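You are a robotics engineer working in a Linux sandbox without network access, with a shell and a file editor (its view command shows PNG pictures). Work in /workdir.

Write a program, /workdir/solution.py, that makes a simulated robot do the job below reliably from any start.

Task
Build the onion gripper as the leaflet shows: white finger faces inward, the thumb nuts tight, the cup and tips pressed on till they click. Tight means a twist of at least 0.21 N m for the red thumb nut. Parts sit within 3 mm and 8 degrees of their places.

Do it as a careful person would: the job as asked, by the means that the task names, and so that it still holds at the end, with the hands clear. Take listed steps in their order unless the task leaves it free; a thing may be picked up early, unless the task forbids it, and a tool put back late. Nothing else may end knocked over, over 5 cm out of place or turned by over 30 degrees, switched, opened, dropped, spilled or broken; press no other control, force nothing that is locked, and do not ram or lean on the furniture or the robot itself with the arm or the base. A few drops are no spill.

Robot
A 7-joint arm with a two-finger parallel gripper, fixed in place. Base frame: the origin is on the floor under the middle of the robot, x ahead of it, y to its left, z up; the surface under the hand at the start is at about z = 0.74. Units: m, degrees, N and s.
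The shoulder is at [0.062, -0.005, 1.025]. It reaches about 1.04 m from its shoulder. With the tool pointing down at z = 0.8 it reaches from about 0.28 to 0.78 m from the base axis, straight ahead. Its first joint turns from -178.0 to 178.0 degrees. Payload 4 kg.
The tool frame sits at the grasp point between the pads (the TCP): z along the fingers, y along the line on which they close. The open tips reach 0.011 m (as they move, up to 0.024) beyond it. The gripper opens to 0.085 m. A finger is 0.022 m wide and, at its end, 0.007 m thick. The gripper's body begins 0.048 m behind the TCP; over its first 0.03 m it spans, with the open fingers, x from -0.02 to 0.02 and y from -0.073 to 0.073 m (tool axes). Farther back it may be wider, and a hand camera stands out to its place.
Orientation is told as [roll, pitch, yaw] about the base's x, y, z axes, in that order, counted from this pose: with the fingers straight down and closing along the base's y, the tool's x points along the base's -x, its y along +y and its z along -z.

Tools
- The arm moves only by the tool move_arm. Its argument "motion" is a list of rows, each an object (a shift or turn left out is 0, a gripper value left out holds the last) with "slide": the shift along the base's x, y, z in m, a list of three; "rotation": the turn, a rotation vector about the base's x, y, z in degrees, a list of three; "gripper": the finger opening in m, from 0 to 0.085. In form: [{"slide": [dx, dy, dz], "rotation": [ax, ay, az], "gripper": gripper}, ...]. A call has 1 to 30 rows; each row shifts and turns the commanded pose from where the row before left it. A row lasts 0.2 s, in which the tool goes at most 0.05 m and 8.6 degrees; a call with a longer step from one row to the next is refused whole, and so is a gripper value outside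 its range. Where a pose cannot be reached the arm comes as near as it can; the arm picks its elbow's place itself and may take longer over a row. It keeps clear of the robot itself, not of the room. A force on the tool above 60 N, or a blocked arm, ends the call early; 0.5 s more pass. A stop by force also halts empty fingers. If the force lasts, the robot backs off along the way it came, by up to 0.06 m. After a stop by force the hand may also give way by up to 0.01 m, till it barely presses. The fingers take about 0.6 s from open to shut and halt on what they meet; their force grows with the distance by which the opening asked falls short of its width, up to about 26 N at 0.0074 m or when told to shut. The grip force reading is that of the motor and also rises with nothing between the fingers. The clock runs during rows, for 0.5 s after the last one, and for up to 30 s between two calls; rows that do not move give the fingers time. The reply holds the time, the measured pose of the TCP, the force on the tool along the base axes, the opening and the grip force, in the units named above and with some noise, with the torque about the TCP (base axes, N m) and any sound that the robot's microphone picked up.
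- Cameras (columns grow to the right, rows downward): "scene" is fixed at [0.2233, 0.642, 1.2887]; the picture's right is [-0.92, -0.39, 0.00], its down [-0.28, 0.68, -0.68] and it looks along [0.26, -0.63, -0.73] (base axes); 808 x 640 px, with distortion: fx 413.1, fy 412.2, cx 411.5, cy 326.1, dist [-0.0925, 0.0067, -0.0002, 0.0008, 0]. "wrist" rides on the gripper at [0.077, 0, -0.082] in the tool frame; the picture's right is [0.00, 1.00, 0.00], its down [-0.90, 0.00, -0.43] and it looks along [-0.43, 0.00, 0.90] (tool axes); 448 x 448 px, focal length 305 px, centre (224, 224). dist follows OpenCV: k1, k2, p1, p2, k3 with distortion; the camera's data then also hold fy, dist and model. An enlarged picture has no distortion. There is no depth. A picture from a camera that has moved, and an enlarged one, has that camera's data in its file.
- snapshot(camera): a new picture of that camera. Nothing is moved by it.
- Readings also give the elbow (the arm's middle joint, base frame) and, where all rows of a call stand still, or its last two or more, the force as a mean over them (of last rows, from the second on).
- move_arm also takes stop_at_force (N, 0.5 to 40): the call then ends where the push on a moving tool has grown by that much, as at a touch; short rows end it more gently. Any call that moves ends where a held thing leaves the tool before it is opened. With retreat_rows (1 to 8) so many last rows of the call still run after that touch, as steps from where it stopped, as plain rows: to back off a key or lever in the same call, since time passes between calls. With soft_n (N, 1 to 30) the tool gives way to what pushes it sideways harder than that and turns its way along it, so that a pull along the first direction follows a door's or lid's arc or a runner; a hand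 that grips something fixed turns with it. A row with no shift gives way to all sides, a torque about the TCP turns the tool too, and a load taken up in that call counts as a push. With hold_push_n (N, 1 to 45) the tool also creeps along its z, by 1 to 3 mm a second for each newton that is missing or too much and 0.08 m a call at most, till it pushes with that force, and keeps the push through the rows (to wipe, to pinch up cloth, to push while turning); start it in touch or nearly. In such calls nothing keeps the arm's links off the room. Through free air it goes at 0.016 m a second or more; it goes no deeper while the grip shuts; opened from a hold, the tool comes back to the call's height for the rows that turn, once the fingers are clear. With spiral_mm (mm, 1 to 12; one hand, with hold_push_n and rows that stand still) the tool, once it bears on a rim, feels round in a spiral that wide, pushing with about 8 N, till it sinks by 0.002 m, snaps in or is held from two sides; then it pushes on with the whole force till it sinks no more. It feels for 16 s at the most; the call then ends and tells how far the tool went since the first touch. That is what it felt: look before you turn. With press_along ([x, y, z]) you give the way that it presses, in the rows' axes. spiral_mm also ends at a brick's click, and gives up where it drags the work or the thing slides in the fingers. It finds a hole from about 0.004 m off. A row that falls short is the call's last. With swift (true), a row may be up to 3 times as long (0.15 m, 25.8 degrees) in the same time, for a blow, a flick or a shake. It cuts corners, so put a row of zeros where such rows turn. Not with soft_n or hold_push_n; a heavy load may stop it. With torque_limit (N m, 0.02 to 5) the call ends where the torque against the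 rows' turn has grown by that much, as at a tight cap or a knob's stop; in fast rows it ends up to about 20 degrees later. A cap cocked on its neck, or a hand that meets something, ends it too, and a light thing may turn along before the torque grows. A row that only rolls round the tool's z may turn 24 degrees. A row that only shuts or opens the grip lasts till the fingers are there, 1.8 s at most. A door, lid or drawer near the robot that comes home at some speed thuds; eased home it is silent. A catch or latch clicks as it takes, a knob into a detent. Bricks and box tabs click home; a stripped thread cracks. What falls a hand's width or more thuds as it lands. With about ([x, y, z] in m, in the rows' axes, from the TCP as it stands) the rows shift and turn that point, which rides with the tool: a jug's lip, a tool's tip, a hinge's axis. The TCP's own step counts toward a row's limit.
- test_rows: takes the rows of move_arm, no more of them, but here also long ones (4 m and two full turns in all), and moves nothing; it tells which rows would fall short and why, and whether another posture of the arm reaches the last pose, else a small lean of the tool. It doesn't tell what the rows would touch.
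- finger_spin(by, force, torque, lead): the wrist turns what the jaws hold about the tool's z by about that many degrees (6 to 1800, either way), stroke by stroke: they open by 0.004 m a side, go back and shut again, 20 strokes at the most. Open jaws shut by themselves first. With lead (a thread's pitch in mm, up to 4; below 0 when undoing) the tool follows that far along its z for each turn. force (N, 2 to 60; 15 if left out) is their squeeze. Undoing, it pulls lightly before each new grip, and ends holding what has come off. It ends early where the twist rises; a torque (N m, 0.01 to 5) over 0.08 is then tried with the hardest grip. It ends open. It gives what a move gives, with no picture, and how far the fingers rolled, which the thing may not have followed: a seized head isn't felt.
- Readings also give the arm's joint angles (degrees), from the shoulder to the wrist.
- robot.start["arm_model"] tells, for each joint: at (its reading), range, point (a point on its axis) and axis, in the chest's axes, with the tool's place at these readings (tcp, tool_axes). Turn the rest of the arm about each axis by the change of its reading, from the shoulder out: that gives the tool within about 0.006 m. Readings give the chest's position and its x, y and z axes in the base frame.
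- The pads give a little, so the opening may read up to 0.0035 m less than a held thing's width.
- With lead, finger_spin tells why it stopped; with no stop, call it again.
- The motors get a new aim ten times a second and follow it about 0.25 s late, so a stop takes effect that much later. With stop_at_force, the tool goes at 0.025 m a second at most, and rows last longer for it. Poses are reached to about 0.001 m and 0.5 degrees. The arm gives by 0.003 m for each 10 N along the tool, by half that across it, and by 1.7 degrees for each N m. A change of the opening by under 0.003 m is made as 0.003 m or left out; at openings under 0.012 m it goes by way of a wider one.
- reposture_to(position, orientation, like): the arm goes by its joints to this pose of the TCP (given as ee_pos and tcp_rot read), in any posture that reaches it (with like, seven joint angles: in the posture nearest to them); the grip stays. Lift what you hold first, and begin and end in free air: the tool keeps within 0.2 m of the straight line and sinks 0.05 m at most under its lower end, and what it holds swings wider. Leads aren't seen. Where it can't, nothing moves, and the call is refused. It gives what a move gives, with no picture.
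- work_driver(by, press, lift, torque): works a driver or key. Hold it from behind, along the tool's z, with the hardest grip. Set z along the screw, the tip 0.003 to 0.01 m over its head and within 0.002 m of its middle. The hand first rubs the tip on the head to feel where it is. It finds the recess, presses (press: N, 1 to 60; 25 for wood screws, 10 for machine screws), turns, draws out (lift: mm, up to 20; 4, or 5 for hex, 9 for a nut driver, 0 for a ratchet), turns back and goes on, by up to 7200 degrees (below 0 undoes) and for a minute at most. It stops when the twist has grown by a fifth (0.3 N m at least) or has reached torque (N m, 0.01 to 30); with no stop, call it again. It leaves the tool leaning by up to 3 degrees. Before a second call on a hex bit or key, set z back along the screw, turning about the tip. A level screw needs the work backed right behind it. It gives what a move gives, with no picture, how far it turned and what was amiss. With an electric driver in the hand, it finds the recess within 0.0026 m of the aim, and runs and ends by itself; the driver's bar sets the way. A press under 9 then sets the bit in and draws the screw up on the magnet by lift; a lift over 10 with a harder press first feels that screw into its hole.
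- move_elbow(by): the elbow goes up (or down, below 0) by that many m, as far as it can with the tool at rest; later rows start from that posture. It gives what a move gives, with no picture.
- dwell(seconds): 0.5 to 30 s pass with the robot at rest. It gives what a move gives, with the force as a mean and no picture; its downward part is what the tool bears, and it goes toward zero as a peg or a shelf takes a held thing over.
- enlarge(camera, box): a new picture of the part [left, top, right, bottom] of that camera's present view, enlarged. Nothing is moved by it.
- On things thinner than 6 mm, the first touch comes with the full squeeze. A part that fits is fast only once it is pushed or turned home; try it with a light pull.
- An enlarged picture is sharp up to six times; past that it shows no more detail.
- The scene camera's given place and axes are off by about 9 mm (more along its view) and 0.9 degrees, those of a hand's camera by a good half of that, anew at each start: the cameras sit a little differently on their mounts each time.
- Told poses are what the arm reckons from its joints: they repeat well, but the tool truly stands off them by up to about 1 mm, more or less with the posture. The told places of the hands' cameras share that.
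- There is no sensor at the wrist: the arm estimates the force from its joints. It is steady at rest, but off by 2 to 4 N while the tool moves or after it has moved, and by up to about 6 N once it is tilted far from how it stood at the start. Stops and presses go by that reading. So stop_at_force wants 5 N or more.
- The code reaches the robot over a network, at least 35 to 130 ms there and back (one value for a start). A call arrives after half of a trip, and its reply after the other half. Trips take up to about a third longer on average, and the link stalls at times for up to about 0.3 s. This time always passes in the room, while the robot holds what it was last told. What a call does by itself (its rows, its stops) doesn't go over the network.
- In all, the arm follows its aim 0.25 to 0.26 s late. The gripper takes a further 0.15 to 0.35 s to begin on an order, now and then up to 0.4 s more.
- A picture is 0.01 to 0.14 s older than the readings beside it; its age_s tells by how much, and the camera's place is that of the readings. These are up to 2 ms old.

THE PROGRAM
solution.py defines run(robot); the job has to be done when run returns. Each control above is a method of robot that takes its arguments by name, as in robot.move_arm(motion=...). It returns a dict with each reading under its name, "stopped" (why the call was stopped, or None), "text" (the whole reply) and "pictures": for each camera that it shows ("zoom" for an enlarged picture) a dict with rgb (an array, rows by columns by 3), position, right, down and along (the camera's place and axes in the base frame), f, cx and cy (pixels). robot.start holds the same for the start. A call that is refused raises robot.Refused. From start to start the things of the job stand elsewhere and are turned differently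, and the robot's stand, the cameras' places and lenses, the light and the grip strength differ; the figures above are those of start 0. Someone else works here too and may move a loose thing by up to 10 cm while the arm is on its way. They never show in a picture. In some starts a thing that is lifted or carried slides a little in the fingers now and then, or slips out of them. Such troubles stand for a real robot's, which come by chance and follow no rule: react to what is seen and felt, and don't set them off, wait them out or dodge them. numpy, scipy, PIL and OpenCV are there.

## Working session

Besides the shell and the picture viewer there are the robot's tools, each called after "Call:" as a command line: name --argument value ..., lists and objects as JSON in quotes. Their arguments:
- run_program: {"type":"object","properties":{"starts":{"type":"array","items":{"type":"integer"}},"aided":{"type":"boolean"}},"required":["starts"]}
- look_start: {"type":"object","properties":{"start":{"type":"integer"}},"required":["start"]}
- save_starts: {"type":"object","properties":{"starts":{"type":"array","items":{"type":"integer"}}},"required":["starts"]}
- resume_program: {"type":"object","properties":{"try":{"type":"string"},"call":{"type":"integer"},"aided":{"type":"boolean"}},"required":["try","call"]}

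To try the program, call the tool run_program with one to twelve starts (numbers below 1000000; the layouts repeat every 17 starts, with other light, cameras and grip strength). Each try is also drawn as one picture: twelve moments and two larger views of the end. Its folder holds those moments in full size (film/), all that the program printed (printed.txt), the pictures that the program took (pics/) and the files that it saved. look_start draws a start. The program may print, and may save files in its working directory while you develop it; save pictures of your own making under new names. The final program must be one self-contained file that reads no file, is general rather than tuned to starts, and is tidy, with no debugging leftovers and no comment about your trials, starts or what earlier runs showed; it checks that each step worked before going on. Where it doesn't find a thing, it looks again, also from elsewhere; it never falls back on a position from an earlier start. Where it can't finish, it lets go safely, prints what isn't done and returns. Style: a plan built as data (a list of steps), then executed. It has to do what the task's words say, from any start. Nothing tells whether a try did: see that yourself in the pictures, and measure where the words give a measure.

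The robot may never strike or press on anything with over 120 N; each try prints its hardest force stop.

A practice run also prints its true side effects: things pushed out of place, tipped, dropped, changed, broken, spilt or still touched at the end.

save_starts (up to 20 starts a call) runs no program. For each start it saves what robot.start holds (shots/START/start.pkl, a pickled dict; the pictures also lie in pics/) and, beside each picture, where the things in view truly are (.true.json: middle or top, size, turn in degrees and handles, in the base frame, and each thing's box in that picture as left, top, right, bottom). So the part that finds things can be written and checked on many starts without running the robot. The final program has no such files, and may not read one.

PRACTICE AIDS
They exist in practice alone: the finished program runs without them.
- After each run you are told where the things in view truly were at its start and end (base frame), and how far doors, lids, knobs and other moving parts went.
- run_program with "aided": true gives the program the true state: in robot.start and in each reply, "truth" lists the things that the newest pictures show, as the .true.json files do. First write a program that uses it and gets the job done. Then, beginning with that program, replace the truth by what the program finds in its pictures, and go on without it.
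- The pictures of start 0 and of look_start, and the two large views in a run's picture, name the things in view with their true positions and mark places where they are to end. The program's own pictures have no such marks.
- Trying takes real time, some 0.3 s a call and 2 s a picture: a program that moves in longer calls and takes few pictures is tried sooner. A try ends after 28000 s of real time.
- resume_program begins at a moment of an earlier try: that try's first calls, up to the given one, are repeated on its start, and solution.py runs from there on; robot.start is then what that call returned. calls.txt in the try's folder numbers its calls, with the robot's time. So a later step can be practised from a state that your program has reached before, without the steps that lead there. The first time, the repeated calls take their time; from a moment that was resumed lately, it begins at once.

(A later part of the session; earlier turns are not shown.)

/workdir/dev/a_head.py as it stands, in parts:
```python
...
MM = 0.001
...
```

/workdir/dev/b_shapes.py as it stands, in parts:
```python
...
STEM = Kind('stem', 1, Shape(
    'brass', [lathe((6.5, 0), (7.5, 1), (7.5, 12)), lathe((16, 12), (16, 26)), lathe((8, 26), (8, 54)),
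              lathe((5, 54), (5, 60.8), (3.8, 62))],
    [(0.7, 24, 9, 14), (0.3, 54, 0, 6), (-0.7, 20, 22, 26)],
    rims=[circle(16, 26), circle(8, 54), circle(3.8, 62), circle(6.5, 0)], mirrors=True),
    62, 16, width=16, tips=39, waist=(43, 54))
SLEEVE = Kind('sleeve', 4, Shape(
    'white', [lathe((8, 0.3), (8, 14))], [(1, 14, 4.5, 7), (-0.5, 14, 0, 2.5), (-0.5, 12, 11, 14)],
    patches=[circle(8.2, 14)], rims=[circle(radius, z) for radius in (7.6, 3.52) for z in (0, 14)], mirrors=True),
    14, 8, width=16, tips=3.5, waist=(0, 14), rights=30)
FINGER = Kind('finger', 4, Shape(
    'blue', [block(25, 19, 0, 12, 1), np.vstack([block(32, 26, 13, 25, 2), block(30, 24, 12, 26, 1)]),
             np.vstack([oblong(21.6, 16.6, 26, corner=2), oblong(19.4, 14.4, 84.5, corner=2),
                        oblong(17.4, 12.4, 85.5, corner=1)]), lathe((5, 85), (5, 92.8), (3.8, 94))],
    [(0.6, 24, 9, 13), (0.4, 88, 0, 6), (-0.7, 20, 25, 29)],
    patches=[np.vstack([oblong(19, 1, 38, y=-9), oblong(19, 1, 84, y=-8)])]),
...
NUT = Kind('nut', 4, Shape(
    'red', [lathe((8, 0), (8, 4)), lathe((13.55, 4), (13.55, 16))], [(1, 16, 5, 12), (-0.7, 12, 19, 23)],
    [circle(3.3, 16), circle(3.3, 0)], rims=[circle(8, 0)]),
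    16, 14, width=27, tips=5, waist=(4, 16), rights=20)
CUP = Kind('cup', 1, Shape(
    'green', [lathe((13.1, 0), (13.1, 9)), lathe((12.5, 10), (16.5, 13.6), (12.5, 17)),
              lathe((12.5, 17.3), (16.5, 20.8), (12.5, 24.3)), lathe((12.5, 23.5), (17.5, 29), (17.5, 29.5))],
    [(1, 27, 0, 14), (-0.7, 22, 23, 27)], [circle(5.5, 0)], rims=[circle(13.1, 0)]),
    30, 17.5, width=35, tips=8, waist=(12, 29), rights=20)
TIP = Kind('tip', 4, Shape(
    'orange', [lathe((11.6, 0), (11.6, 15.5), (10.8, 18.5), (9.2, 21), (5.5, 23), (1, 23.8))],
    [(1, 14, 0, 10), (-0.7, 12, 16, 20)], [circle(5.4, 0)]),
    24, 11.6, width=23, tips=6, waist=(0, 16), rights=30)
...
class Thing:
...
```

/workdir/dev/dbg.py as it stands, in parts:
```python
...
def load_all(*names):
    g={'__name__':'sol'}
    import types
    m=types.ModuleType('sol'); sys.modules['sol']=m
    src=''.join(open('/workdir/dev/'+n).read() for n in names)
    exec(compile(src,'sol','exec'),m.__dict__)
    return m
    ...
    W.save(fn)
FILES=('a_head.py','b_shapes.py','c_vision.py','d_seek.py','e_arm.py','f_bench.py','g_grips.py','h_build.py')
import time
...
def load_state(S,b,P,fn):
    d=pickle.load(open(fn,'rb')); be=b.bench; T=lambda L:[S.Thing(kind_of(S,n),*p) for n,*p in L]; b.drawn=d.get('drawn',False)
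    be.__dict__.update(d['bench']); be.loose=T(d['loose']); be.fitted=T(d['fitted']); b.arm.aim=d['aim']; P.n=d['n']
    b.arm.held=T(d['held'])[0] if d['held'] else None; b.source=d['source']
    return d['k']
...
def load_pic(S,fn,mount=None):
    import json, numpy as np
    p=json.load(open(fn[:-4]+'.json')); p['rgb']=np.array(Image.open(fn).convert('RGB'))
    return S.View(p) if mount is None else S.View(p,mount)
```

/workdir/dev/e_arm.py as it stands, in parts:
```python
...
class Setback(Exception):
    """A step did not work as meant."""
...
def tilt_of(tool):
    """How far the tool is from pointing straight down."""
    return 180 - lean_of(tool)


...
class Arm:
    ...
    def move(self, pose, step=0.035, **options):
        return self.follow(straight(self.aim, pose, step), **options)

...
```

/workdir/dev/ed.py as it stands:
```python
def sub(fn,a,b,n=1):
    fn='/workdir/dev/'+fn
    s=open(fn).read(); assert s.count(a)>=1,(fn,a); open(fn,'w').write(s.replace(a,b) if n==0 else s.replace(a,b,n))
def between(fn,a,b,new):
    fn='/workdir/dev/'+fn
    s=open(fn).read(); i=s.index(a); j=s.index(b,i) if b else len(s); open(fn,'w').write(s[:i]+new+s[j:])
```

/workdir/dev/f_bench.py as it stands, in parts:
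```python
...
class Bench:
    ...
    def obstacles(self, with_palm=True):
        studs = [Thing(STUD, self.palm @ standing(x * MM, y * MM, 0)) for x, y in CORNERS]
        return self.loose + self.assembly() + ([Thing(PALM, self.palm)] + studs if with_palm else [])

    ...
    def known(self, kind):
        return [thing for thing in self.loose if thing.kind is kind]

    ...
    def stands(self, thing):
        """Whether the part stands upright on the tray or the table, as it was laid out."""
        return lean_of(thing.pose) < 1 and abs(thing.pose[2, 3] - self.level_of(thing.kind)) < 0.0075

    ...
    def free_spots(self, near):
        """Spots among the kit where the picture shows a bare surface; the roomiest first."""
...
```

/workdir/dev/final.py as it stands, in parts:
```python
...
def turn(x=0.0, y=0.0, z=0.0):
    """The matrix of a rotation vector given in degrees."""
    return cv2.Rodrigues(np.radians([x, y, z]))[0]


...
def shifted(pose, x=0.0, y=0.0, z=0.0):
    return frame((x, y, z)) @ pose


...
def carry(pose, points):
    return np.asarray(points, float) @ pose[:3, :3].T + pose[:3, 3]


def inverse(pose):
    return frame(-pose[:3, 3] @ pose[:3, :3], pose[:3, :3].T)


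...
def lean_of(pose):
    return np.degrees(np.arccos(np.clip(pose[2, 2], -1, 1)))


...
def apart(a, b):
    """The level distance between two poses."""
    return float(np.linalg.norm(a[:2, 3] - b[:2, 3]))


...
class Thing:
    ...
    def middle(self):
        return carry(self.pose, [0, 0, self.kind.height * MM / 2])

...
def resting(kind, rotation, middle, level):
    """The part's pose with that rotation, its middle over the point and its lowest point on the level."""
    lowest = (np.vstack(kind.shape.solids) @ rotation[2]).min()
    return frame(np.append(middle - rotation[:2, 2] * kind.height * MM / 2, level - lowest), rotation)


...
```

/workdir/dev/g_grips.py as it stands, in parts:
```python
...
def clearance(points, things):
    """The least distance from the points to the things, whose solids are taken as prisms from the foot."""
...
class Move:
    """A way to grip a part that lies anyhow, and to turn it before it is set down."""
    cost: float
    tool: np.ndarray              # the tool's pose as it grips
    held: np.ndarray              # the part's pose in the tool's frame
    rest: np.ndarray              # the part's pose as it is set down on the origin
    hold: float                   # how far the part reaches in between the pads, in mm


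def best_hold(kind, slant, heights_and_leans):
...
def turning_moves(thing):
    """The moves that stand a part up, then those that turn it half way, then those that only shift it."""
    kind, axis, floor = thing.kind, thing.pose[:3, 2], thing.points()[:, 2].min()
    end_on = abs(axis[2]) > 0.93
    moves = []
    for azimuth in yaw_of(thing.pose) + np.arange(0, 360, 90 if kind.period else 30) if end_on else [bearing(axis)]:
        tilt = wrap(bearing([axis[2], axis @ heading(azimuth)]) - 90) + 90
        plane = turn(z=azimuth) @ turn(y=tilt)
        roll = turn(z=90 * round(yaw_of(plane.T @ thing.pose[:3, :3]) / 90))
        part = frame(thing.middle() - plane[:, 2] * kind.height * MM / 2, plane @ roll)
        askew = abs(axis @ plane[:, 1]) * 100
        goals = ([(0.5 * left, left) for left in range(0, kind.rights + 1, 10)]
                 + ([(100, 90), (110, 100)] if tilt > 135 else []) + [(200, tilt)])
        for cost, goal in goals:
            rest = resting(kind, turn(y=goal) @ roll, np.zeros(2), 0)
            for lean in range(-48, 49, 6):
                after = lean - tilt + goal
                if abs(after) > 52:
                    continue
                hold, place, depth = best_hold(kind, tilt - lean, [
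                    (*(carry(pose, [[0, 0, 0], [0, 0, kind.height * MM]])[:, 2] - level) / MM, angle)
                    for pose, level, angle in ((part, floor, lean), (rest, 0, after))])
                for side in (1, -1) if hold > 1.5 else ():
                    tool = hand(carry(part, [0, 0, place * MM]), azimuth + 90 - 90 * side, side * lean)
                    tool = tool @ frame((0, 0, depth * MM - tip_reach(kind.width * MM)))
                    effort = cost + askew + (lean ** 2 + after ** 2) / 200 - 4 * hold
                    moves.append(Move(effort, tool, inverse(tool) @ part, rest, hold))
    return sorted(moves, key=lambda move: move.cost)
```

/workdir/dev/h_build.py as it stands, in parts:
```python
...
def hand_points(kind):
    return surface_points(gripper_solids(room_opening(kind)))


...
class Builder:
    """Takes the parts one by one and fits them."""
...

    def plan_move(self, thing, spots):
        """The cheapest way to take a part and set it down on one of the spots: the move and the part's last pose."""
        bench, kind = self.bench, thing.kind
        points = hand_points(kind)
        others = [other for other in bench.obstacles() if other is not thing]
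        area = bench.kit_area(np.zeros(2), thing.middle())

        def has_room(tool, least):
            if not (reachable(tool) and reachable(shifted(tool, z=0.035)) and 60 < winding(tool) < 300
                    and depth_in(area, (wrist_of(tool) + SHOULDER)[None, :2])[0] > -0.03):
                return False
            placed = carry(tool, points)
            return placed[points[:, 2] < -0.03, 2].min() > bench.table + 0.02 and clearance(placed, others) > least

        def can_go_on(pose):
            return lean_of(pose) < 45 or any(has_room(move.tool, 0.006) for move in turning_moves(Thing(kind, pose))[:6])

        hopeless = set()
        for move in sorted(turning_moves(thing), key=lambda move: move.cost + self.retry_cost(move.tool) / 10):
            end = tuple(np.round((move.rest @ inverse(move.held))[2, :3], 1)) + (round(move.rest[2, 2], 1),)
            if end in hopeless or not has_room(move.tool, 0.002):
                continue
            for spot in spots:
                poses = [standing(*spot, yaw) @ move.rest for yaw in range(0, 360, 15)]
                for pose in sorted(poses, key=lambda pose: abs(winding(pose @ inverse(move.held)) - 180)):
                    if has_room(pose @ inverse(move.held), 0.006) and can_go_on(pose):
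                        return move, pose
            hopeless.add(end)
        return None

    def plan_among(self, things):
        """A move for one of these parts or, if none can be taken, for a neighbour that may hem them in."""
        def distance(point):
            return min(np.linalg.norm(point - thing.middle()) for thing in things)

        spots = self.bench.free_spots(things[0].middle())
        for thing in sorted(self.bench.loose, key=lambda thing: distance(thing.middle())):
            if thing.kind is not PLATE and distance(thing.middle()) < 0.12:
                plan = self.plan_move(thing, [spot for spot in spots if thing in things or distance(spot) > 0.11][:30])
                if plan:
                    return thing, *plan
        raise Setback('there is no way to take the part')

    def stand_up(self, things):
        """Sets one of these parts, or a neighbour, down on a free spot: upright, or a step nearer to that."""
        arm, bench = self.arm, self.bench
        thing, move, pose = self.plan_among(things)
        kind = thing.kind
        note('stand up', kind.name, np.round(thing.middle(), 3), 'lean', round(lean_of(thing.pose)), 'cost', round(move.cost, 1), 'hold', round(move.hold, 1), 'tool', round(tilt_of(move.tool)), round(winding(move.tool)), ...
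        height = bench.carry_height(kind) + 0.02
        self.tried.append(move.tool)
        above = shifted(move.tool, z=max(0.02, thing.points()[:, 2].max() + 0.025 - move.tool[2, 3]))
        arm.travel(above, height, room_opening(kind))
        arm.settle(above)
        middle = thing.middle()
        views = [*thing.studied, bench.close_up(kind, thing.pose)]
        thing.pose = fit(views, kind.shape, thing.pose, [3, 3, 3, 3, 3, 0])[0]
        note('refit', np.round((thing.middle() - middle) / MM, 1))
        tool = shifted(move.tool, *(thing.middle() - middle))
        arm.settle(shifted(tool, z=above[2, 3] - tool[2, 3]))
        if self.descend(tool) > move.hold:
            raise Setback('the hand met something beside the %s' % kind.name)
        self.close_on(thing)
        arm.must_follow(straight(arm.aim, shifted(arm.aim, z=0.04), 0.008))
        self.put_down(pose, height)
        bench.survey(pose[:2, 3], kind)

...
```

```bash
cd /workdir; python3 - <<'E'
import sys; sys.path.insert(0,'/workdir/dev')
from ed import *
sub('h_build.py','''    def plan_move(self, thing, spots):
        """The cheapest way to take a part and set it down on one of the spots: the move and the part's last pose."""
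''','''    def plan_move(self, thing, spots, margin):
        """The cheapest way to take a part and set it down on one of the spots: the move and the part's last pose."""
''')
sub('h_build.py',"not has_room(move.tool, 0.002)","not has_room(move.tool, margin)")
between('h_build.py','    def plan_among(self, things):','    def stand_up(','''    def plan_among(self, things):
        """A move for one of these parts or for a neighbour that may hem them in; at a pinch, one that grazes others."""
        def distance(point):
            return min(np.linalg.norm(point - thing.middle()) for thing in things)

        spots = self.bench.free_spots(things[0].middle())
        aside = [spot for spot in spots if distance(spot) > 0.11]
        near = [thing for thing in self.bench.loose if thing.kind is not PLATE and distance(thing.middle()) < 0.12]
        for margin in (0.002, -0.002):
            for thing in sorted(near, key=lambda thing: distance(thing.middle())):
                plan = self.plan_move(thing, (spots if thing in things else aside)[:30], margin)
                if plan:
                    return thing, *plan
        raise Setback('there is no way to take the part')

''')
E
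echo "{'state':'/workdir/runs/037_start0/setback221.pkl','recover':1,'until':3}" > dev/cfg.txt; sed -n 1,2p runs/037_start0/calls.txt; wc -l runs/037_start0/calls.txt
```

```text
1 0.1 s snapshot
2 1.3 s move_arm
336 runs/037_start0/calls.txt
```

Call:
resume_program --try "037_start0" --call 221

```text
start 0: the program ran to its end; ended at 682 s after 144 calls; force stops 0; side effects: none; picture: runs/038_start0/film.png
truly, at the start (base frame, m): gripper palm middle [0.466, 0.235, 0.774], turned -60.0 degrees; bellows finger middle [0.314, 0.528, 0.791], turned 67.0 degrees; bellows finger middle [0.218, 0.472, 0.791], turned -65.0 degrees; bellows finger middle [0.34, 0.473, 0.791], turned -40.0 degrees; bellows finger middle [0.387, 0.433, 0.791], turned -40.0 degrees; spacer sleeve middle [0.551, 0.111, 0.751], turned -45.0 degrees; spacer sleeve middle [0.595, 0.067, 0.751], turned -45.0 degrees; spacer sleeve middle [0.622, 0.039, 0.751], turned -150.0 degrees; spacer sleeve middle [0.683, -0.021, 0.751], turned -45.0 degrees; suction stem middle [0.301, 0.589, 0.771], turned -46.0 degrees; clamp plate middle [0.705, 0.133, 0.761], turned -45.0 degrees; red thumb nut middle [0.511, 0.069, 0.752], turned -45.0 degrees; finger tip middle [0.276, 0.455, 0.756], turned 131.0 degrees; red thumb nut middle [0.554, 0.026, 0.752], turned -45.0 degrees; finger tip middle [0.194, 0.52, 0.756], turned -85.0 degrees; red thumb nut middle [0.598, -0.018, 0.752], turned -45.0 degrees
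truly, at the end (base frame, m): gripper palm middle [0.466, 0.235, 0.774], turned -60.0 degrees; bellows finger middle [0.419, 0.342, 0.787], turned 46.0 degrees; bellows finger middle [0.218, 0.472, 0.791], turned -65.0 degrees; bellows finger middle [0.291, 0.433, 0.758], turned 14.0 degrees; bellows finger middle [0.459, 0.383, 0.787], turned -135.0 degrees; spacer sleeve middle [0.551, 0.111, 0.751], turned -45.0 degrees; spacer sleeve middle [0.595, 0.067, 0.751], turned -45.0 degrees; spacer sleeve middle [0.622, 0.039, 0.751], turned -150.0 degrees; spacer sleeve middle [0.683, -0.021, 0.751], turned -45.0 degrees; suction stem middle [0.358, 0.461, 0.758], turned 0.0 degrees; clamp plate middle [0.705, 0.133, 0.761], turned -45.0 degrees; finger tip middle [0.275, 0.456, 0.756], turned 132.0 degrees; red thumb nut middle [0.554, 0.026, 0.752], turned -45.0 degrees; finger tip middle [0.194, 0.52, 0.756], turned -85.0 degrees; red thumb nut middle [0.598, -0.018, 0.752], turned -45.0 degrees; finger tip middle [0.249, 0.367, 0.756], turned -40.0 degrees
stem in: there is no way to take the part
stem in: there is no way to take the part
stem in: there is no way to take the part
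stem in: there is no way to take the part
stem in: there is no way to take the part
stem in: there is no way to take the part
GAVE UP at stem in
real 256 cpu 163
```

```bash
cd /workdir; cut -c1-150 runs/038_start0/notes.txt | head -12; ls runs/038_start0/*.pkl; ls runs/038_start0/pics | head -30 | tr '\n' ' '
```

```text
[221 0s] STATE state01.pkl call 221
[221 0s] ===== stem in
[221 0s] STATE setback221.pkl call 221
[227 373s] guess stem 0.84 [0.359 0.494 0.76 ]
[234 382s] studied stem [359.2 461.6 758. ] lean 106 -96 0.95
[234 382s] guess finger 0.96 [0.337 0.447 0.76 ]
[241 396s] studied finger [292.5 433.7 758.3] lean 96 -166 0.81
[241 396s] guess nut 0.0 [0.125 0.217 0.758]
[244 403s] SETBACK stem in there is no way to take the part [0.324 0.408 1.033]
[244 403s] STATE setback244.pkl call 244
[250 420s] guess stem 0.83 [0.359 0.494 0.76 ]
[251 425s] centred [82.5, 0.1, 36.5, 115.1, -7.8, 39.9, 16.0] [ 47.   0.   0. 115.   0.  40.  10.]
runs/038_start0/setback221.pkl
runs/038_start0/setback244.pkl
runs/038_start0/setback269.pkl
runs/038_start0/setback293.pkl
runs/038_start0/setback316.pkl
runs/038_start0/setback341.pkl
runs/038_start0/state01.pkl
runs/038_start0/state02.pkl
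259_zoom.json 259_zoom.png 263_zoom.json 263_zoom.png 265_zoom.json 265_zoom.png 267_zoom.json 267_zoom.png 271_zoom.json 271_zoom.png 273_zoom.json 273_zoom.png 276_zoom.json 276_zoom.png 278_zoom.json 278_zoom.png 280_zoom.json 280_zoom.png 284_zoom.json 284_zoom.png 287_zoom.json 287_zoom.png 290_zoom.json 290_zoom.png 294_zoom.json 294_zoom.png 296_zoom.json 296_zoom.png 299_zoom.json 299_zoom.png 
```

```bash
cd /workdir; ls runs/038_start0/pics | grep png | tail -14 | tr '\n' ' '; cat > dev/t23.py <<'E'
import sys; sys.path.insert(0,'/workdir/dev')
from dbg import *
S=load_all(*FILES)
from sol import *
S.note=print
class R:
    start=pickle.load(open('/workdir/shots/0/start.pkl','rb')); Refused=Exception
class P: pass
b=Builder(R); load_state(S,b,P,'/workdir/runs/038_start0/setback341.pkl')
be=b.bench
v=load_pic(S,sys.argv[1],be.mount); be.look_down=lambda *a:v
stem=be.known(STEM)
sp=be.free_spots(stem[0].middle()); print(np.round(sp,3)[:,:2].tolist())
for t in be.loose: print(t.kind.name,np.round(t.middle(),3),round(lean_of(t.pose)))
tip=min(be.known(TIP),key=lambda t:apart(t.pose,stem[0].pose))
print(b.plan_move(tip,sp,-0.002))
pts=hand_points(TIP); others=[o for o in be.obstacles() if o is not tip]
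print(sorted([round(clearance(carry(m.tool,pts),others)/MM,1) for m in turning_moves(tip)],reverse=True)[:10])
E
python3 dev/t23.py runs/038_start0/pics/$(ls runs/038_start0/pics | grep png | awk -F_ '$1<=341' | tail -1)
```

```text
378_zoom.png 381_zoom.png 383_zoom.png 386_zoom.png 388_zoom.png 392_zoom.png 395_zoom.png 397_zoom.png 400_zoom.png 403_zoom.png 405_zoom.png 407_zoom.png 409_zoom.png 413_zoom.png [[0.339, 0.382], [0.319, 0.382], [0.319, 0.502], [0.339, 0.362], [0.319, 0.522]]
tip [0.277 0.457 0.756] 0
tip [0.25  0.367 0.756] 0
tip [0.297 0.327 0.756] 0
cup [0.26  0.542 0.759] 0
finger [0.461 0.383 0.787] 0
finger [0.419 0.342 0.787] 0
finger [0.219 0.472 0.791] 0
tip [0.196 0.521 0.756] 0
stem [0.359 0.462 0.758] 106
finger [0.293 0.434 0.758] 96
(Move(cost=np.float64(-28.0), tool=array([[-0.5       ,  0.8660254 ,  0.        ,  0.27653433],
       [ 0.8660254 ,  0.5       ,  0.        ,  0.45651395],
       [ 0.        ,  0.        , -1.        ,  0.76979622],
       [ 0.        ,  0.        ,  0.        ,  1.        ]]), held=array([[-3.10755655e-16,  1.00000000e+00,  0.00000000e+00,
         0.00000000e+00],
       [ 1.00000000e+00,  3.18192739e-16,  0.00000000e+00,
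         0.00000000e+00],
       [ 0.00000000e+00,  0.00000000e+00, -1.00000000e+00,
         2.58860997e-02],
       [ 0.00000000e+00,  0.00000000e+00,  0.00000000e+00,
         1.00000000e+00]]), rest=array([[ 6.123234e-17,  1.000000e+00,  0.000000e+00,  0.000000e+00],
       [-1.000000e+00,  6.123234e-17,  0.000000e+00,  0.000000e+00],
       [ 0.000000e+00,  0.000000e+00,  1.000000e+00,  0.000000e+00],
       [ 0.000000e+00,  0.000000e+00,  0.000000e+00,  1.000000e+00]]), hold=np.float64(7.0)), array([[ 0.8660254 ,  0.5       ,  0.        ,  0.33908419],
       [-0.5       ,  0.8660254 ,  0.        ,  0.3816611 ],
       [ 0.        ,  0.        ,  1.        ,  0.74396365],
       [ 0.        ,  0.        ,  0.        ,  1.        ]]))
[np.float64(0.0), np.float64(0.0), np.float64(0.0), np.float64(0.0), np.float64(0.0), np.float64(0.0), np.float64(0.0), np.float64(0.0), np.float64(0.0), np.float64(0.0)]
```

```bash
cd /workdir; python3 - <<'E'
import sys; sys.path.insert(0,'/workdir/dev')
from ed import *
between('h_build.py','        spots = self.bench.free_spots(things[0].middle())','        for margin in','''        bench = self.bench
        spots = bench.free_spots(things[0].middle())
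        aside = sorted(spots, key=lambda spot: -min(distance(spot), 0.12))
        near = [thing for thing in bench.loose if thing.kind is not PLATE and distance(thing.middle()) < 0.12
                and (thing in things or not thing.studied or not bench.stands(thing))]
''')
E
echo "{'state':'/workdir/runs/037_start0/setback221.pkl','recover':1,'until':3}" > dev/cfg.txt
```

```text
(no output)
```

Call:
resume_program --try "037_start0" --call 221

```text
start 0: the program ran to its end; ended at 2342 s after 1116 calls; force stops 0; side effects: none; picture: runs/039_start0/film.png
truly, at the start (base frame, m): gripper palm middle [0.466, 0.235, 0.774], turned -60.0 degrees; bellows finger middle [0.314, 0.528, 0.791], turned 67.0 degrees; bellows finger middle [0.218, 0.472, 0.791], turned -65.0 degrees; bellows finger middle [0.34, 0.473, 0.791], turned -40.0 degrees; bellows finger middle [0.387, 0.433, 0.791], turned -40.0 degrees; spacer sleeve middle [0.551, 0.111, 0.751], turned -45.0 degrees; spacer sleeve middle [0.595, 0.067, 0.751], turned -45.0 degrees; spacer sleeve middle [0.622, 0.039, 0.751], turned -150.0 degrees; spacer sleeve middle [0.683, -0.021, 0.751], turned -45.0 degrees; suction stem middle [0.301, 0.589, 0.771], turned -46.0 degrees; clamp plate middle [0.705, 0.133, 0.761], turned -45.0 degrees; red thumb nut middle [0.511, 0.069, 0.752], turned -45.0 degrees; finger tip middle [0.276, 0.455, 0.756], turned 131.0 degrees; red thumb nut middle [0.554, 0.026, 0.752], turned -45.0 degrees; finger tip middle [0.194, 0.52, 0.756], turned -85.0 degrees; red thumb nut middle [0.598, -0.018, 0.752], turned -45.0 degrees
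truly, at the end (base frame, m): gripper palm middle [0.466, 0.235, 0.774], turned -60.0 degrees; bellows finger middle [0.419, 0.342, 0.787], turned 46.0 degrees; bellows finger middle [0.217, 0.472, 0.791], turned -65.0 degrees; bellows finger middle [0.297, 0.482, 0.758], turned 61.0 degrees; bellows finger middle [0.459, 0.383, 0.787], turned -135.0 degrees; spacer sleeve middle [0.487, 0.315, 0.783], turned -37.0 degrees; spacer sleeve middle [0.595, 0.067, 0.751], turned -45.0 degrees; spacer sleeve middle [0.622, 0.039, 0.751], turned -150.0 degrees; suction stem middle [0.466, 0.235, 0.795], turned 12.0 degrees; clamp plate middle [0.705, 0.133, 0.761], turned -45.0 degrees; red thumb nut middle [0.511, 0.069, 0.752], turned -45.0 degrees; finger tip middle [0.339, 0.363, 0.756], turned 87.0 degrees; red thumb nut middle [0.554, 0.026, 0.752], turned -45.0 degrees; finger tip middle [0.193, 0.521, 0.756], turned -85.0 degrees; red thumb nut middle [0.598, -0.018, 0.752], turned -45.0 degrees; finger tip middle [0.249, 0.367, 0.756], turned -40.0 degrees
stem in: no stem could be stood up
stem in: the stem slipped out of the hand
stem in: no stem could be stood up
stem in: the stem slipped out of the hand
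real 1355 cpu 530
```

```bash
cd /workdir; grep -E "stand up|SETBACK|gripped|studied stem" runs/039_start0/notes.txt | cut -c1-150 | awk '{ if ($3=="studied") {s=$0} else {if (s && $3=="stand") print "     " s; s=""; if ($3!="gripped") print} }' | head -64
```

```text
     [234 382s] studied stem [359.2 461.7 758.1] lean 106 -96 0.95
[244 405s] stand up tip [0.276 0.456 0.756] lean 0 cost -28.0 hold 7.0 tool 0 235 -> [0.339 0.362 0.744] 0 0 173
     [278 468s] studied stem [359.1 461.7 758.5] lean 106 -96 0.92
[299 511s] stand up finger [0.293 0.434 0.759] lean 96 cost 172.0 hold 7.0 tool 0 131 -> [0.322 0.522 0.763] 96 0 176
     [331 570s] studied stem [359.3 461.5 758.6] lean 106 -96 0.94
[334 577s] stand up stem [0.359 0.462 0.759] lean 106 cost 172.0 hold 7.0 tool 0 208 -> [0.348 0.409 0.767] 106 0 137
     [361 621s] studied stem [321.1 402.1 757.8] lean 106 -165 0.96
[371 645s] stand up stem [0.321 0.402 0.758] lean 106 cost 172.0 hold 7.0 tool 0 137 -> [0.376 0.488 0.766] 106 0 183
     [394 683s] studied stem [362.  461.4 758. ] lean 105 -121 0.93
[404 705s] stand up stem [0.362 0.461 0.758] lean 105 cost 172.0 hold 7.0 tool 0 183 -> [0.351 0.409 0.766] 105 0 137
     [428 745s] studied stem [322.6 402.  758.1] lean 106 -164 0.96
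[440 774s] stand up stem [0.323 0.402 0.758] lean 106 cost 172.0 hold 7.0 tool 0 138 -> [0.378 0.488 0.766] 106 0 183
     [468 818s] studied stem [364.  460.8 757.9] lean 105 -120 0.91
[479 842s] stand up stem [0.364 0.461 0.758] lean 105 cost 172.0 hold 7.0 tool 0 183 -> [0.353 0.409 0.766] 105 0 137
     [503 882s] studied stem [324.4 402.5 758. ] lean 106 -164 0.93
[514 910s] stand up stem [0.324 0.402 0.758] lean 106 cost 172.0 hold 7.0 tool 0 138 -> [0.379 0.488 0.766] 106 0 183
[549 968s] SETBACK stem in no stem could be stood up [0.41  0.389 1.032]
     [563 991s] studied stem [365.7 461.6 757.4] lean 105 -120 0.93
[574 1018s] stand up stem [0.366 0.462 0.757] lean 105 cost 172.0 hold 7.0 tool 0 183 -> [0.355 0.409 0.766] 105 0 137
     [602 1062s] studied stem [326.1 403.3 758.2] lean 106 -164 0.94
[611 1088s] stand up stem [0.326 0.403 0.758] lean 106 cost 172.0 hold 7.0 tool 0 138 -> [0.381 0.489 0.766] 106 0 184
     [638 1130s] studied stem [366.6 462.5 757.8] lean 105 -120 0.96
[646 1154s] stand up stem [0.367 0.462 0.758] lean 105 cost 172.0 hold 7.0 tool 0 184 -> [0.322 0.428 0.766] 105 0 182
[654 1167s] SETBACK stem in the stem slipped out of the hand [0.358 0.449 0.927]
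     [668 1185s] studied stem [408.9 421.3 758.6] lean 105 51 0.93
[679 1210s] stand up stem [0.409 0.421 0.759] lean 105 cost 172.5 hold 7.0 tool 6 180 -> [0.354 0.435 0.766] 105 6 183
     [705 1249s] studied stem [372.5 459.4 758.3] lean 106 65 0.92
[714 1272s] stand up stem [0.373 0.459 0.758] lean 106 cost 172.0 hold 7.0 tool 0 189 -> [0.298 0.374 0.766] 106 0 182
     [746 1317s] studied stem [318.4 397.  758.6] lean 105 67 0.94
[756 1346s] stand up stem [0.318 0.397 0.759] lean 105 cost 172.0 hold 7.0 tool 0 190 -> [0.363 0.431 0.766] 105 0 185
     [781 1387s] studied stem [384.6 453.8 758.8] lean 106 67 0.94
[789 1407s] stand up stem [0.385 0.454 0.759] lean 106 cost 172.0 hold 7.0 tool 0 192 -> [0.31  0.388 0.766] 106 0 183
     [815 1449s] studied stem [319.7 417.4 758.4] lean 105 52 0.94
[827 1474s] stand up stem [0.32  0.417 0.758] lean 105 cost 172.0 hold 7.0 tool 0 174 -> [0.365 0.432 0.766] 105 0 185
     [850 1512s] studied stem [377.1 459.  758.5] lean 105 56 0.94
[860 1536s] stand up stem [0.377 0.459 0.759] lean 105 cost 172.0 hold 7.0 tool 0 180 -> [0.282 0.373 0.766] 105 0 181
     [893 1585s] studied stem [290.7 403.5 757.7] lean 105 47 0.97
[904 1612s] stand up stem [0.291 0.404 0.758] lean 105 cost 172.0 hold 7.0 tool 0 167 -> [0.356 0.418 0.766] 105 0 185
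     [931 1653s] studied stem [371.6 443.5 757.4] lean 105 61 0.94
[942 1675s] stand up stem [0.372 0.443 0.757] lean 105 cost 172.0 hold 7.0 tool 0 186 -> [0.297 0.378 0.766] 105 0 182
[979 1737s] SETBACK stem in no stem could be stood up [0.411 0.393 1.033]
     [992 1760s] studied stem [312.5 403.4 758.4] lean 105 60 0.94
[1004 1785s] stand up stem [0.313 0.403 0.758] lean 105 cost 172.0 hold 7.0 tool 0 182 -> [0.358 0.437 0.766] 105 0 184
     [1028 1824s] studied stem [373.6 463.2 758.1] lean 105 60 0.92
[1038 1846s] stand up stem [0.374 0.463 0.758] lean 105 cost 172.0 hold 7.0 tool 0 184 -> [0.299 0.377 0.766] 105 0 182
     [1063 1886s] studied stem [313.8 403.2 758. ] lean 105 58 0.96
[1074 1911s] stand up stem [0.314 0.403 0.758] lean 105 cost 172.0 hold 7.0 tool 0 181 -> [0.379 0.417 0.766] 105 0 187
     [1099 1950s] studied stem [394.  443.1 757.8] lean 105 59 0.97
[1109 1974s] stand up stem [0.394 0.443 0.758] lean 105 cost 172.0 hold 7.0 tool 0 186 -> [0.299 0.377 0.766] 105 0 182
     [1136 2017s] studied stem [315.  403.2 758. ] lean 105 60 0.95
[1147 2042s] stand up stem [0.315 0.403 0.758] lean 105 cost 172.0 hold 7.0 tool 0 182 -> [0.36  0.437 0.766] 105 0 184
     [1178 2086s] studied stem [375.5 463.  757.5] lean 105 61 0.93
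[1189 2110s] stand up stem [0.376 0.463 0.757] lean 105 cost 172.0 hold 7.0 tool 0 185 -> [0.301 0.377 0.766] 105 0 182
[1199 2124s] SETBACK stem in the stem slipped out of the hand [0.384 0.477 0.922]
     [1213 2142s] studied stem [368.8 456.7 760.5] lean 90 -115 0.9
[1225 2167s] stand up stem [0.369 0.457 0.761] lean 90 cost -7.4 hold 7.0 tool 42 195 -> [0.249 0.417 0.744] 0 48 125
```

```bash
cd /workdir; python3 - <<'E'
import sys; sys.path.insert(0,'/workdir/dev')
from ed import *
sub('g_grips.py',"range(0, kind.rights + 1, 10)","range(0, kind.rights + 1, 10 if kind.rights > 10 else 3)")
sub('g_grips.py',"range(-48, 49, 6)","range(-50, 51, 5)")
sub('g_grips.py',"abs(after) > 52","abs(after) > 55")
sub('b_shapes.py',"waist=(43, 54))","waist=(43, 54), rights=6)")
E
cat > dev/t24.py <<'E'
import sys; sys.path.insert(0,'/workdir/dev')
from dbg import *
S=load_all(*FILES)
from sol import *
for kind,leans in ((STEM,(90,104,106,108,52)),(FINGER,(92,96,100)),(TIP,(90,95,120,180)),(CUP,(85,180)),(NUT,(90,180)),(SLEEVE,(90,))):
  pts=hand_points(kind)
  for l in leans:
    t=Thing(kind,resting(kind,turn(y=l),np.zeros(2),0.004))
    out=[]
    for m in turning_moves(t):
        a=carry(m.tool,pts)[pts[:,2]<-0.03,2].min(); tl=shifted(m.rest,z=0.004)@inverse(m.held); b=carry(tl,pts)[pts[:,2]<-0.03,2].min()
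        if min(a,b)>0.017: out.append((round(m.cost),round(m.hold,1),round(tilt_of(m.tool)),round(tilt_of(tl)),round(lean_of(m.rest)),round(a*1000),round(b*1000)))
    print(kind.name,l,str(out[:4]).replace('np.float64',''))
E
python3 dev/t24.py
```

```text
stem 90 [(-8, (7.0), 45, 45, 0, 31, 41), (-8, (7.0), 45, 42, 3, 31, 48), (-7, (7.0), 40, 50, 0, 42, 29), (-7, (7.0), 40, 50, 0, 21, 53)]
stem 104 [(11, (4.1), 45, 53, 6, 31, 20), (12, (3.8), 50, 51, 3, 21, 26), (12, (3.8), 50, 48, 6, 21, 33), (12, (3.8), 50, 54, 0, 21, 18)]
stem 106 [(15, (3.2), 50, 50, 6, 21, 29), (15, (3.2), 50, 53, 3, 21, 21), (172, (7.0), 0, 0, 106, 61, 61), (172, (7.0), 0, 0, 106, 61, 61)]
stem 108 [(16, (3.3), 50, 52, 6, 21, 24), (172, (7.0), 0, 0, 108, 61, 61), (172, (7.0), 0, 0, 108, 61, 61), (172, (7.0), 5, 5, 108, 60, 60)]
stem 52 [(-21, (7.0), 25, 27, 0, 73, 84), (-21, (7.0), 25, 27, 0, 73, 85), (-21, (7.0), 30, 22, 0, 69, 88), (-21, (7.0), 30, 22, 0, 64, 88)]
finger 92 [(-7, (7.0), 45, 47, 0, 31, 46), (-7, (7.0), 50, 42, 0, 21, 59), (-6, (7.0), 40, 52, 0, 41, 34), (-6, (7.0), 40, 52, 0, 20, 59)]
finger 96 [(-2, (6.2), 45, 51, 0, 31, 30), (-1, (5.9), 50, 46, 0, 21, 46), (172, (7.0), 0, 0, 96, 63, 63), (172, (7.0), 0, 0, 96, 63, 63)]
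finger 100 [(-3, (7.0), 50, 50, 0, 21, 37), (-3, (7.0), 45, 55, 0, 31, 23), (172, (7.0), 0, 0, 100, 64, 64), (172, (7.0), 0, 0, 100, 64, 64)]
tip 90 [(-2, (7.0), 15, 45, 30, 56, 31), (-1, (6.3), 20, 50, 20, 54, 20), (0, (5.7), 30, 40, 20, 48, 21), (0, (5.7), 30, 40, 20, 43, 41)]
tip 95 [(1, (6.6), 20, 45, 30, 54, 31), (1, (7.0), 15, 50, 30, 56, 21), (1, (6.2), 25, 50, 20, 51, 21), (1, (6.3), 25, 40, 30, 51, 21)]
tip 120 [(11, (6.1), 40, 50, 30, 20, 21), (11, (6.1), 50, 40, 30, 20, 20), (172, (7.0), 0, 0, 120, 65, 65), (172, (7.0), 0, 0, 120, 65, 65)]
tip 180 [(99, (6.9), 35, 45, 100, 37, 31), (99, (6.9), 35, 45, 100, 37, 31), (99, (6.9), 35, 45, 100, 37, 31), (99, (6.9), 35, 45, 100, 37, 31)]
cup 85 [(-10, (7.0), 40, 45, 0, 21, 35), (-10, (7.0), 45, 40, 0, 32, 24), (-9, (7.0), 35, 50, 0, 33, 24), (-9, (7.0), 50, 35, 0, 21, 36)]
cup 180 [(94, (6.5), 50, 40, 90, 20, 22), (94, (6.5), 50, 40, 90, 20, 22), (94, (6.5), 50, 40, 90, 20, 22), (94, (6.5), 50, 40, 90, 20, 22)]
nut 90 [(-4, (6.9), 25, 45, 20, 52, 30), (-4, (6.7), 45, 25, 20, 30, 52), (-3, (6.5), 40, 30, 20, 41, 44), (-3, (6.5), 40, 30, 20, 20, 49)]
nut 180 [(120, (1.7), 30, 50, 100, 43, 22), (120, (1.7), 30, 50, 100, 43, 22), (120, (1.7), 30, 50, 100, 43, 22), (120, (1.7), 30, 50, 100, 43, 22)]
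sleeve 90 [(12, (3.1), 30, 30, 30, 49, 44), (12, (3.1), 30, 30, 30, 43, 49), (12, (3.9), 10, 50, 30, 58, 21), (13, (2.8), 35, 25, 30, 46, 53)]
```

```bash
cd /workdir; python3 - <<'E'
import sys; sys.path.insert(0,'/workdir/dev')
from ed import *
sub('g_grips.py',"range(0, kind.rights + 1, 10 if kind.rights > 10 else 3)","np.unique(np.linspace(0, kind.rights, 4))")
sub('h_build.py',"""            return lean_of(pose) < 45 or any(has_room(move.tool, 0.006) for move in turning_moves(Thing(kind, pose))[:6])
""","""            return lean_of(pose) < 45 or any(has_room(move.tool, 0.006) for move in turning_moves(Thing(kind, pose))[:6]
                                             if move.turns)
""")
sub('g_grips.py',"""    hold: float                   # how far the part reaches in between the pads, in mm
""","""    hold: float                   # how far the part reaches in between the pads, in mm
    turns: bool                   # whether the part ends more upright than it was
""")
sub('g_grips.py',"rest, hold))","rest, hold, goal < tilt))")
E
echo "{'state':'/workdir/runs/039_start0/setback549.pkl','recover':1,'until':2}" > dev/cfg.txt
```

```text
(no output)
```

Call:
resume_program --try "039_start0" --call 549

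```text
start 0: the program ran to its end; ended at 1300 s after 178 calls; force stops 0; side effects: none; picture: runs/040_start0/film.png
truly, at the start (base frame, m): gripper palm middle [0.466, 0.235, 0.774], turned -60.0 degrees; bellows finger middle [0.314, 0.528, 0.791], turned 67.0 degrees; bellows finger middle [0.218, 0.472, 0.791], turned -65.0 degrees; bellows finger middle [0.34, 0.473, 0.791], turned -40.0 degrees; bellows finger middle [0.387, 0.433, 0.791], turned -40.0 degrees; spacer sleeve middle [0.551, 0.111, 0.751], turned -45.0 degrees; spacer sleeve middle [0.595, 0.067, 0.751], turned -45.0 degrees; spacer sleeve middle [0.622, 0.039, 0.751], turned -150.0 degrees; spacer sleeve middle [0.683, -0.021, 0.751], turned -45.0 degrees; suction stem middle [0.301, 0.589, 0.771], turned -46.0 degrees; clamp plate middle [0.705, 0.133, 0.761], turned -45.0 degrees; red thumb nut middle [0.511, 0.069, 0.752], turned -45.0 degrees; finger tip middle [0.276, 0.455, 0.756], turned 131.0 degrees; red thumb nut middle [0.554, 0.026, 0.752], turned -45.0 degrees; finger tip middle [0.194, 0.52, 0.756], turned -85.0 degrees; red thumb nut middle [0.598, -0.018, 0.752], turned -45.0 degrees
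truly, at the end (base frame, m): gripper palm middle [0.466, 0.235, 0.774], turned -60.0 degrees; bellows finger middle [0.419, 0.342, 0.787], turned 46.0 degrees; bellows finger middle [0.218, 0.472, 0.791], turned -65.0 degrees; bellows finger middle [0.244, 0.421, 0.791], turned 164.0 degrees; bellows finger middle [0.459, 0.383, 0.787], turned -135.0 degrees; spacer sleeve middle [0.551, 0.111, 0.751], turned -45.0 degrees; spacer sleeve middle [0.595, 0.067, 0.751], turned -45.0 degrees; spacer sleeve middle [0.622, 0.039, 0.751], turned -150.0 degrees; spacer sleeve middle [0.683, -0.021, 0.751], turned -45.0 degrees; suction stem middle [0.466, 0.235, 0.795], turned 152.0 degrees; clamp plate middle [0.705, 0.133, 0.761], turned -45.0 degrees; red thumb nut middle [0.511, 0.069, 0.752], turned -45.0 degrees; finger tip middle [0.34, 0.362, 0.756], turned 87.0 degrees; red thumb nut middle [0.554, 0.026, 0.752], turned -45.0 degrees; finger tip middle [0.195, 0.52, 0.756], turned -85.0 degrees; finger tip middle [0.249, 0.367, 0.756], turned -40.0 degrees
real 235 cpu 94
```

```bash
cd /workdir; grep -vE "guess|centred" runs/040_start0/notes.txt | cut -c1-150 | head -64
```

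```text
[549 0s] STATE state01.pkl call 549
[549 0s] ===== stem in
[549 0s] STATE setback549.pkl call 549
[565 988s] studied stem [364.5 460.3 757.6] lean 105 -120 0.94
[568 995s] stand up finger [0.299 0.481 0.758] lean 96 cost 172.0 hold 7.0 tool 0 176 -> [0.345 0.424 0.763] 96 0 151
[571 1009s] refit [-0.   0.  -0.1]
[574 1014s] gripped finger 0.0165 26.0 lean 0.0
[592 1047s] studied finger [306.8 402.3 757.9] lean 96 -149 0.76
[600 1065s] studied stem [364.4 460.6 757.6] lean 105 -120 0.92
[603 1072s] stand up finger [0.307 0.402 0.758] lean 96 cost -1.6 hold 6.2 tool 45 129 -> [0.244 0.421 0.744] 0 51 126
[606 1094s] refit [-0.  -0.1 -0.1]
[613 1102s] gripped finger 0.0165 25.4 lean 45.0
[633 1143s] studied finger [245.7 421.8 791.1] lean 0 0 0.99
[642 1159s] studied stem [364.5 460.2 758.3] lean 106 -120 0.86
[646 1168s] stand up stem [0.365 0.46  0.758] lean 106 cost 172.0 hold 7.0 tool 0 184 -> [0.29  0.526 0.766] 106 0 237
[650 1175s] refit [-0.1  0.   0.1]
[653 1179s] gripped stem 0.0157 26.2 lean 0.4
[670 1209s] studied stem [305.1 499.2 758.3] lean 105 -59 0.97
[673 1216s] stand up stem [0.305 0.499 0.758] lean 105 cost 13.3 hold 3.6 tool 50 265 -> [0.326 0.436 0.745] 6 49 74
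[676 1222s] refit [-0.1 -0.   0.1]
[679 1227s] gripped stem 0.0157 26.1 lean 50.1
[699 1265s] studied stem [327.  438.3 775.4] lean 0 0 0.95
[702 1273s] watch A stem [326.8 438.1 744.4] -0.0 single [-0. -0. -0.] 0.94
[705 1277s] watch B stem [326.8 438.3 745.1] -0.0 single [-0.2 -0.2 -0.4] 0.94
[707 1279s] watch C stem [326.7 438.2 744.6] -0.0 single [0.1 0.3 0.2] 0.97
[710 1282s] gripped stem 0.016 26.3 lean 0.4
[711 1282s] held stem [ 0.46  0.11  0.   -0.    0.   -0.  ] 0.85 0.016
[714 1287s] palm [ 0.21  0.06 -0.02] 0.02 0.99
[717 1289s] held stem [-0.34  0.07  0.76 -0.   -0.12  0.  ] 0.97 0.016
[718 1289s] palm [-0.02  0.13  0.03] -0.01 0.97
[722 1293s] settled [-0.28  0.18 15.13] [-0.01  0.02  0.38]
[723 1296s] down [-0.69  0.01  1.07] [ 0.6  2.9 -2.6] True
[726 1298s] confirm stem [ 0.4  -0.3   0.91] -0.0 0.99
[727 1300s] STATE state02.pkl call 727
```

```bash
cd /workdir; cat dev/hook_drop.py; cat dev/d_seek.py
```

```text
# drops one part on purpose, on the way to the palm or over it
_lay=int(np.argmin(np.linalg.norm(np.array([[0.5422, -0.0413, 1.0145], [0.4047, 0.1435, 1.0426], [0.2637, 0.377, 1.0303], [0.4546, 0.0688, 1.0294], [0.2622, 0.3867, 1.0688], [0.5437, 0.0063, 1.0107], [0.3189, 0.3315, 1.0481], [0.3197, 0.3307, 1.0728], [0.2571, 0.3809, 1.0014], [0.3778, 0.1861, 1.0177], [0.5196, -0.1606, 0.997], [0.29, 0.3646, 1.061], [0.0857, 0.4517, 1.0334], [0.3617, 0.2533, 0.9972], [0.525, -0.1397, 1.0205], [0.3185, 0.2969, 1.0885], [0.4544, 0.0701, 1.0426]])-robot.start['ee_pos'],axis=1)))
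_kind,_share,_nth,cfg['until']=cfg['drops'][_lay]
def _install(b=b,P=P,S=S,_kind=_kind,_share=_share,_nth=_nth):
    travel=b.arm.travel; seen=[0]
    def t(pose,height,opening=None):
        arm=b.arm
        if arm.held and arm.held.kind.name==_kind and sys._getframe(1).f_code.co_name=='bring':
            seen[0]+=1
            if seen[0]==_nth:
                a=S.lifted(arm.aim,height); ps=S.straight(arm.aim,a,0.025)+arm.swing(a,pose)
                arm.follow(ps[:max(1,int(len(ps)*_share))]); P.note('DROP',_kind,_share,arm.tool[:3,3])
                P.move_arm(motion=[{'gripper':arm.opening+0.01}]); arm.grip(0.0)
        return travel(pose,height,opening)
    b.arm.travel=t
_install()

# ---------------------------------------------------------------- finding parts

def evidence(view, colour):
    """A picture that is high where the colour shows; for white and grey, the brightness."""
    if colour in HUES:
        return likeness(view.rgb, colour)
    bright = view.rgb.mean(2) / np.percentile(view.rgb.mean(2), 90)
    return (bright * (0.3 + 0.7 * likeness(view.rgb, colour))).astype(np.float32)


def likely_places(view, kind, level, centre, radius):
    """The places on that level, near the centre, where the part's colour pattern shows; the best first."""
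    cell = {PALM: 3.0, PLATE: 3.0, SLEEVE: 1.25}.get(kind, 2.0)
    count = int((radius / MM + kind.shape.rings[-1][3]) / cell)
    corner = np.asarray(centre) - count * cell * MM

    def from_above(image, height):
        return view.from_above(image, np.append(corner, level + height * MM), cell, 2 * count + 1)

    image, score = evidence(view, kind.shape.colour), 0
    for weight, height, inner, outer in kind.shape.rings:
        span = np.arange(-int(outer / cell), int(outer / cell) + 1) * cell
        ring = np.hypot(*np.meshgrid(span, span))
        ring = ((ring >= inner) & (ring <= outer)).astype(np.float32)
        score = score + weight * cv2.filter2D(from_above(image, height), -1, ring / ring.sum())
    score = cv2.GaussianBlur(score, (0, 0), 1.5 / cell) * from_above(view.open, kind.height / 2)
    peaks = score == cv2.dilate(score, np.ones((int(15 / cell) | 1,) * 2, np.uint8))
    rows, columns = np.nonzero(peaks & (score > (0.4 if kind.shape.colour in HUES else 0.1)))
    places = (corner + np.column_stack([columns, rows]) * cell * MM)[np.argsort(-score[rows, columns])]
    return places[np.linalg.norm(places - centre, axis=1) < radius][:kind.count + 6]


def square_yaw(view, kind, place):
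    """The yaw of the palm or the plate, from the four openings round its middle."""
    angles = np.radians(np.arange(0, 360, 3))
    ring = np.stack([circle(radius, kind.height, count=120) for radius in (46, 50, 54)])
    values = view.sample(view.project(carry(place, ring)), evidence(view, kind.shape.colour)).mean(0)
    return np.degrees(np.angle(-np.sum(values * np.exp(4j * angles)))) / 4


def square_guesses(view, kind, near, radius):
    """Poses that the palm or the plate may have within the radius of a pose, each with the yaw nearest to that."""
    places = [standing(x, y, near[2, 3]) for x, y in likely_places(view, kind, near[2, 3], near[:2, 3], radius)[:3]]
    return [place @ standing(0, 0, 0, yaw_of(near) + wrap(square_yaw(view, kind, place) - yaw_of(near), 90))
            for place in places]


def face_shows(view, pose):
    """Above 0 if the picture bears out the finger's white face at its -y side, below 0 if at the other."""
    grid = np.stack([[(x, 0, z) for x in (-6, -3, 0, 3, 6)] for z in (48, 55, 62, 69, 76)]).astype(float)
    ray = carry(inverse(pose), view.pose[:3, 3]) - [0, 0, 0.06]
    side = np.sign(ray[1])
    pixels = view.project(carry(pose, (grid + [0, side * 8.5, 0]) * MM))
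    blue = likeness(view.sample(pixels), 'blue').mean()
    return side * (2 * blue - 1) * abs(ray[1]) / np.linalg.norm(ray)


def face_forward(views, pose):
    """The finger's pose, turned round if its white face is at the other side."""
    return pose if sum(face_shows(view, pose) for view in views) >= 0 else nudged(pose, [0, 0, 0, 0, 0, 180])


def seek(view, kind, level, centre, radius, hints=()):
    """All parts of a kind that stand on about that level, near the centre; the hints are places worth a try."""
    found = []
    freedom = [8, 8, 1, 0, 0, 15 if kind.period else 0]
    for x, y in (*likely_places(view, kind, level, centre, radius), *hints):
        place = standing(x, y, level)
        if any(apart(place, thing.pose) < (2 * kind.radius + kind.half[1]) * MM for thing in found):
            continue
        yaws = {0: [0], 180: range(0, 180, 30)}.get(kind.period) or [square_yaw(view, kind, place)]
        pose, agreement = best_fit([view], kind.shape, [standing(x, y, level, yaw) for yaw in yaws], freedom, (5, 2.5, 1.5))
        if kind is FINGER:
            pose, agreement = fit([view], kind.shape, face_forward([view], pose), freedom, (2, 1.2))
        if agreement > 0.6:
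            found.append(Thing(kind, pose))
    return found


def resting(kind, rotation, middle, level):
    """The part's pose with that rotation, its middle over the point and its lowest point on the level."""
    lowest = (np.vstack(kind.shape.solids) @ rotation[2]).min()
    return frame(np.append(middle - rotation[:2, 2] * kind.height * MM / 2, level - lowest), rotation)


def lying_guesses(view, kind, level, centre, radius):
    """For each way that the part may lie, the pose near the centre that covers its colour best, with a score."""
    cell, span = 1.5, int((kind.height / 2 + 24) / 1.5)
    count = int(radius / MM / cell) + span
    corner = np.append(centre - count * cell * MM, level + 0.012)
    image = evidence(view, kind.shape.colour)
    shown = view.from_above(view.open.astype(np.float32), corner, cell, 2 * count + 1)
    image = view.from_above(image, corner, cell, 2 * count + 1) * shown
    within = np.hypot(*(np.indices(image.shape) - count)) * cell * MM < radius
    lying = [turn(z=yaw) @ turn(y=90) @ turn(z=roll)
             for roll in ((0, 90) if kind.period else (0,)) for yaw in range(0, 360, 15)]
    upright = [turn(z=yaw) for yaw in range(0, kind.period or 1, 30)] + [turn(y=180)]
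    guesses = []
    for rotation in lying + upright:
        stamp = np.zeros((2 * span + 1,) * 2, np.uint8)
        for solid in kind.shape.solids:
            corners = carry(resting(kind, rotation, np.zeros(2), 0), solid)[:, :2] / MM / cell + span
            cv2.fillConvexPoly(stamp, cv2.convexHull(np.round(corners).astype(np.int32)), 1)
        round_it = cv2.dilate(stamp, np.ones((11, 11))) - cv2.dilate(stamp, np.ones((5, 5)))
        inside, outside = (cv2.filter2D(image, -1, part / part.sum()) for part in (stamp, round_it))
        if kind.shape.colour not in HUES:
            seen = cv2.filter2D(shown, -1, round_it / round_it.sum())
            outside = np.where(seen > 0.5, outside / (seen + 1e-6), 1)
        score = (inside - outside) * within
        row, column = np.unravel_index(score.argmax(), score.shape)
        guesses.append((score.max(), resting(kind, rotation, corner[:2] + np.array([column, row]) * cell * MM, level)))
    return sorted(guesses, key=lambda guess: -guess[0])


def plate_guesses(view, level, centre, radius):
    """Level poses near the centre, at some heights, that show the plate's pattern."""
    guesses = [guess for height in (0, 12, 24, 45, 70, 95, 120)
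               for guess in square_guesses(view, PLATE, standing(*centre, level + height * MM), radius)]
    fits = [fit([view], PLATE.shape, guess, [8, 8, 8, 10, 10, 10], (8, 4, 2)) for guess in guesses]
    return sorted(((agreement, pose) for pose, agreement in fits), key=lambda guess: -guess[0])


def fit_lying(views, kind, guesses):
    """The part's pose, however it lies, from the guess that fits best; with the agreement."""
    freedom = [8, 8, 8, 20, 20, 20 if kind.period else 0]
    for reaches, keep in (((7, 4), 8), ((3, 1.5, 0.8), 1)):
        fits = [fit(views, kind.shape, guess, freedom, reaches) for guess in guesses]
        fits = sorted(fits, key=lambda result: -result[1])[:keep]
        guesses = [pose for pose, _ in fits]
    pose, agreement = fits[0]
    if kind is SLEEVE and lean_of(pose) > 90:
        pose = nudged(pose, [0, 0, kind.height, 180, 0, 0])
    if lean_of(pose) < 12:
        upright, as_good = fit(views, kind.shape, standing(*pose[:3, 3], yaw_of(pose)), np.multiply(freedom, [1, 1, 1, 0, 0, 1]))
        if as_good > agreement - 0.1:
            return (face_forward(views, upright) if kind is FINGER else upright), as_good
    return pose, agreement
```

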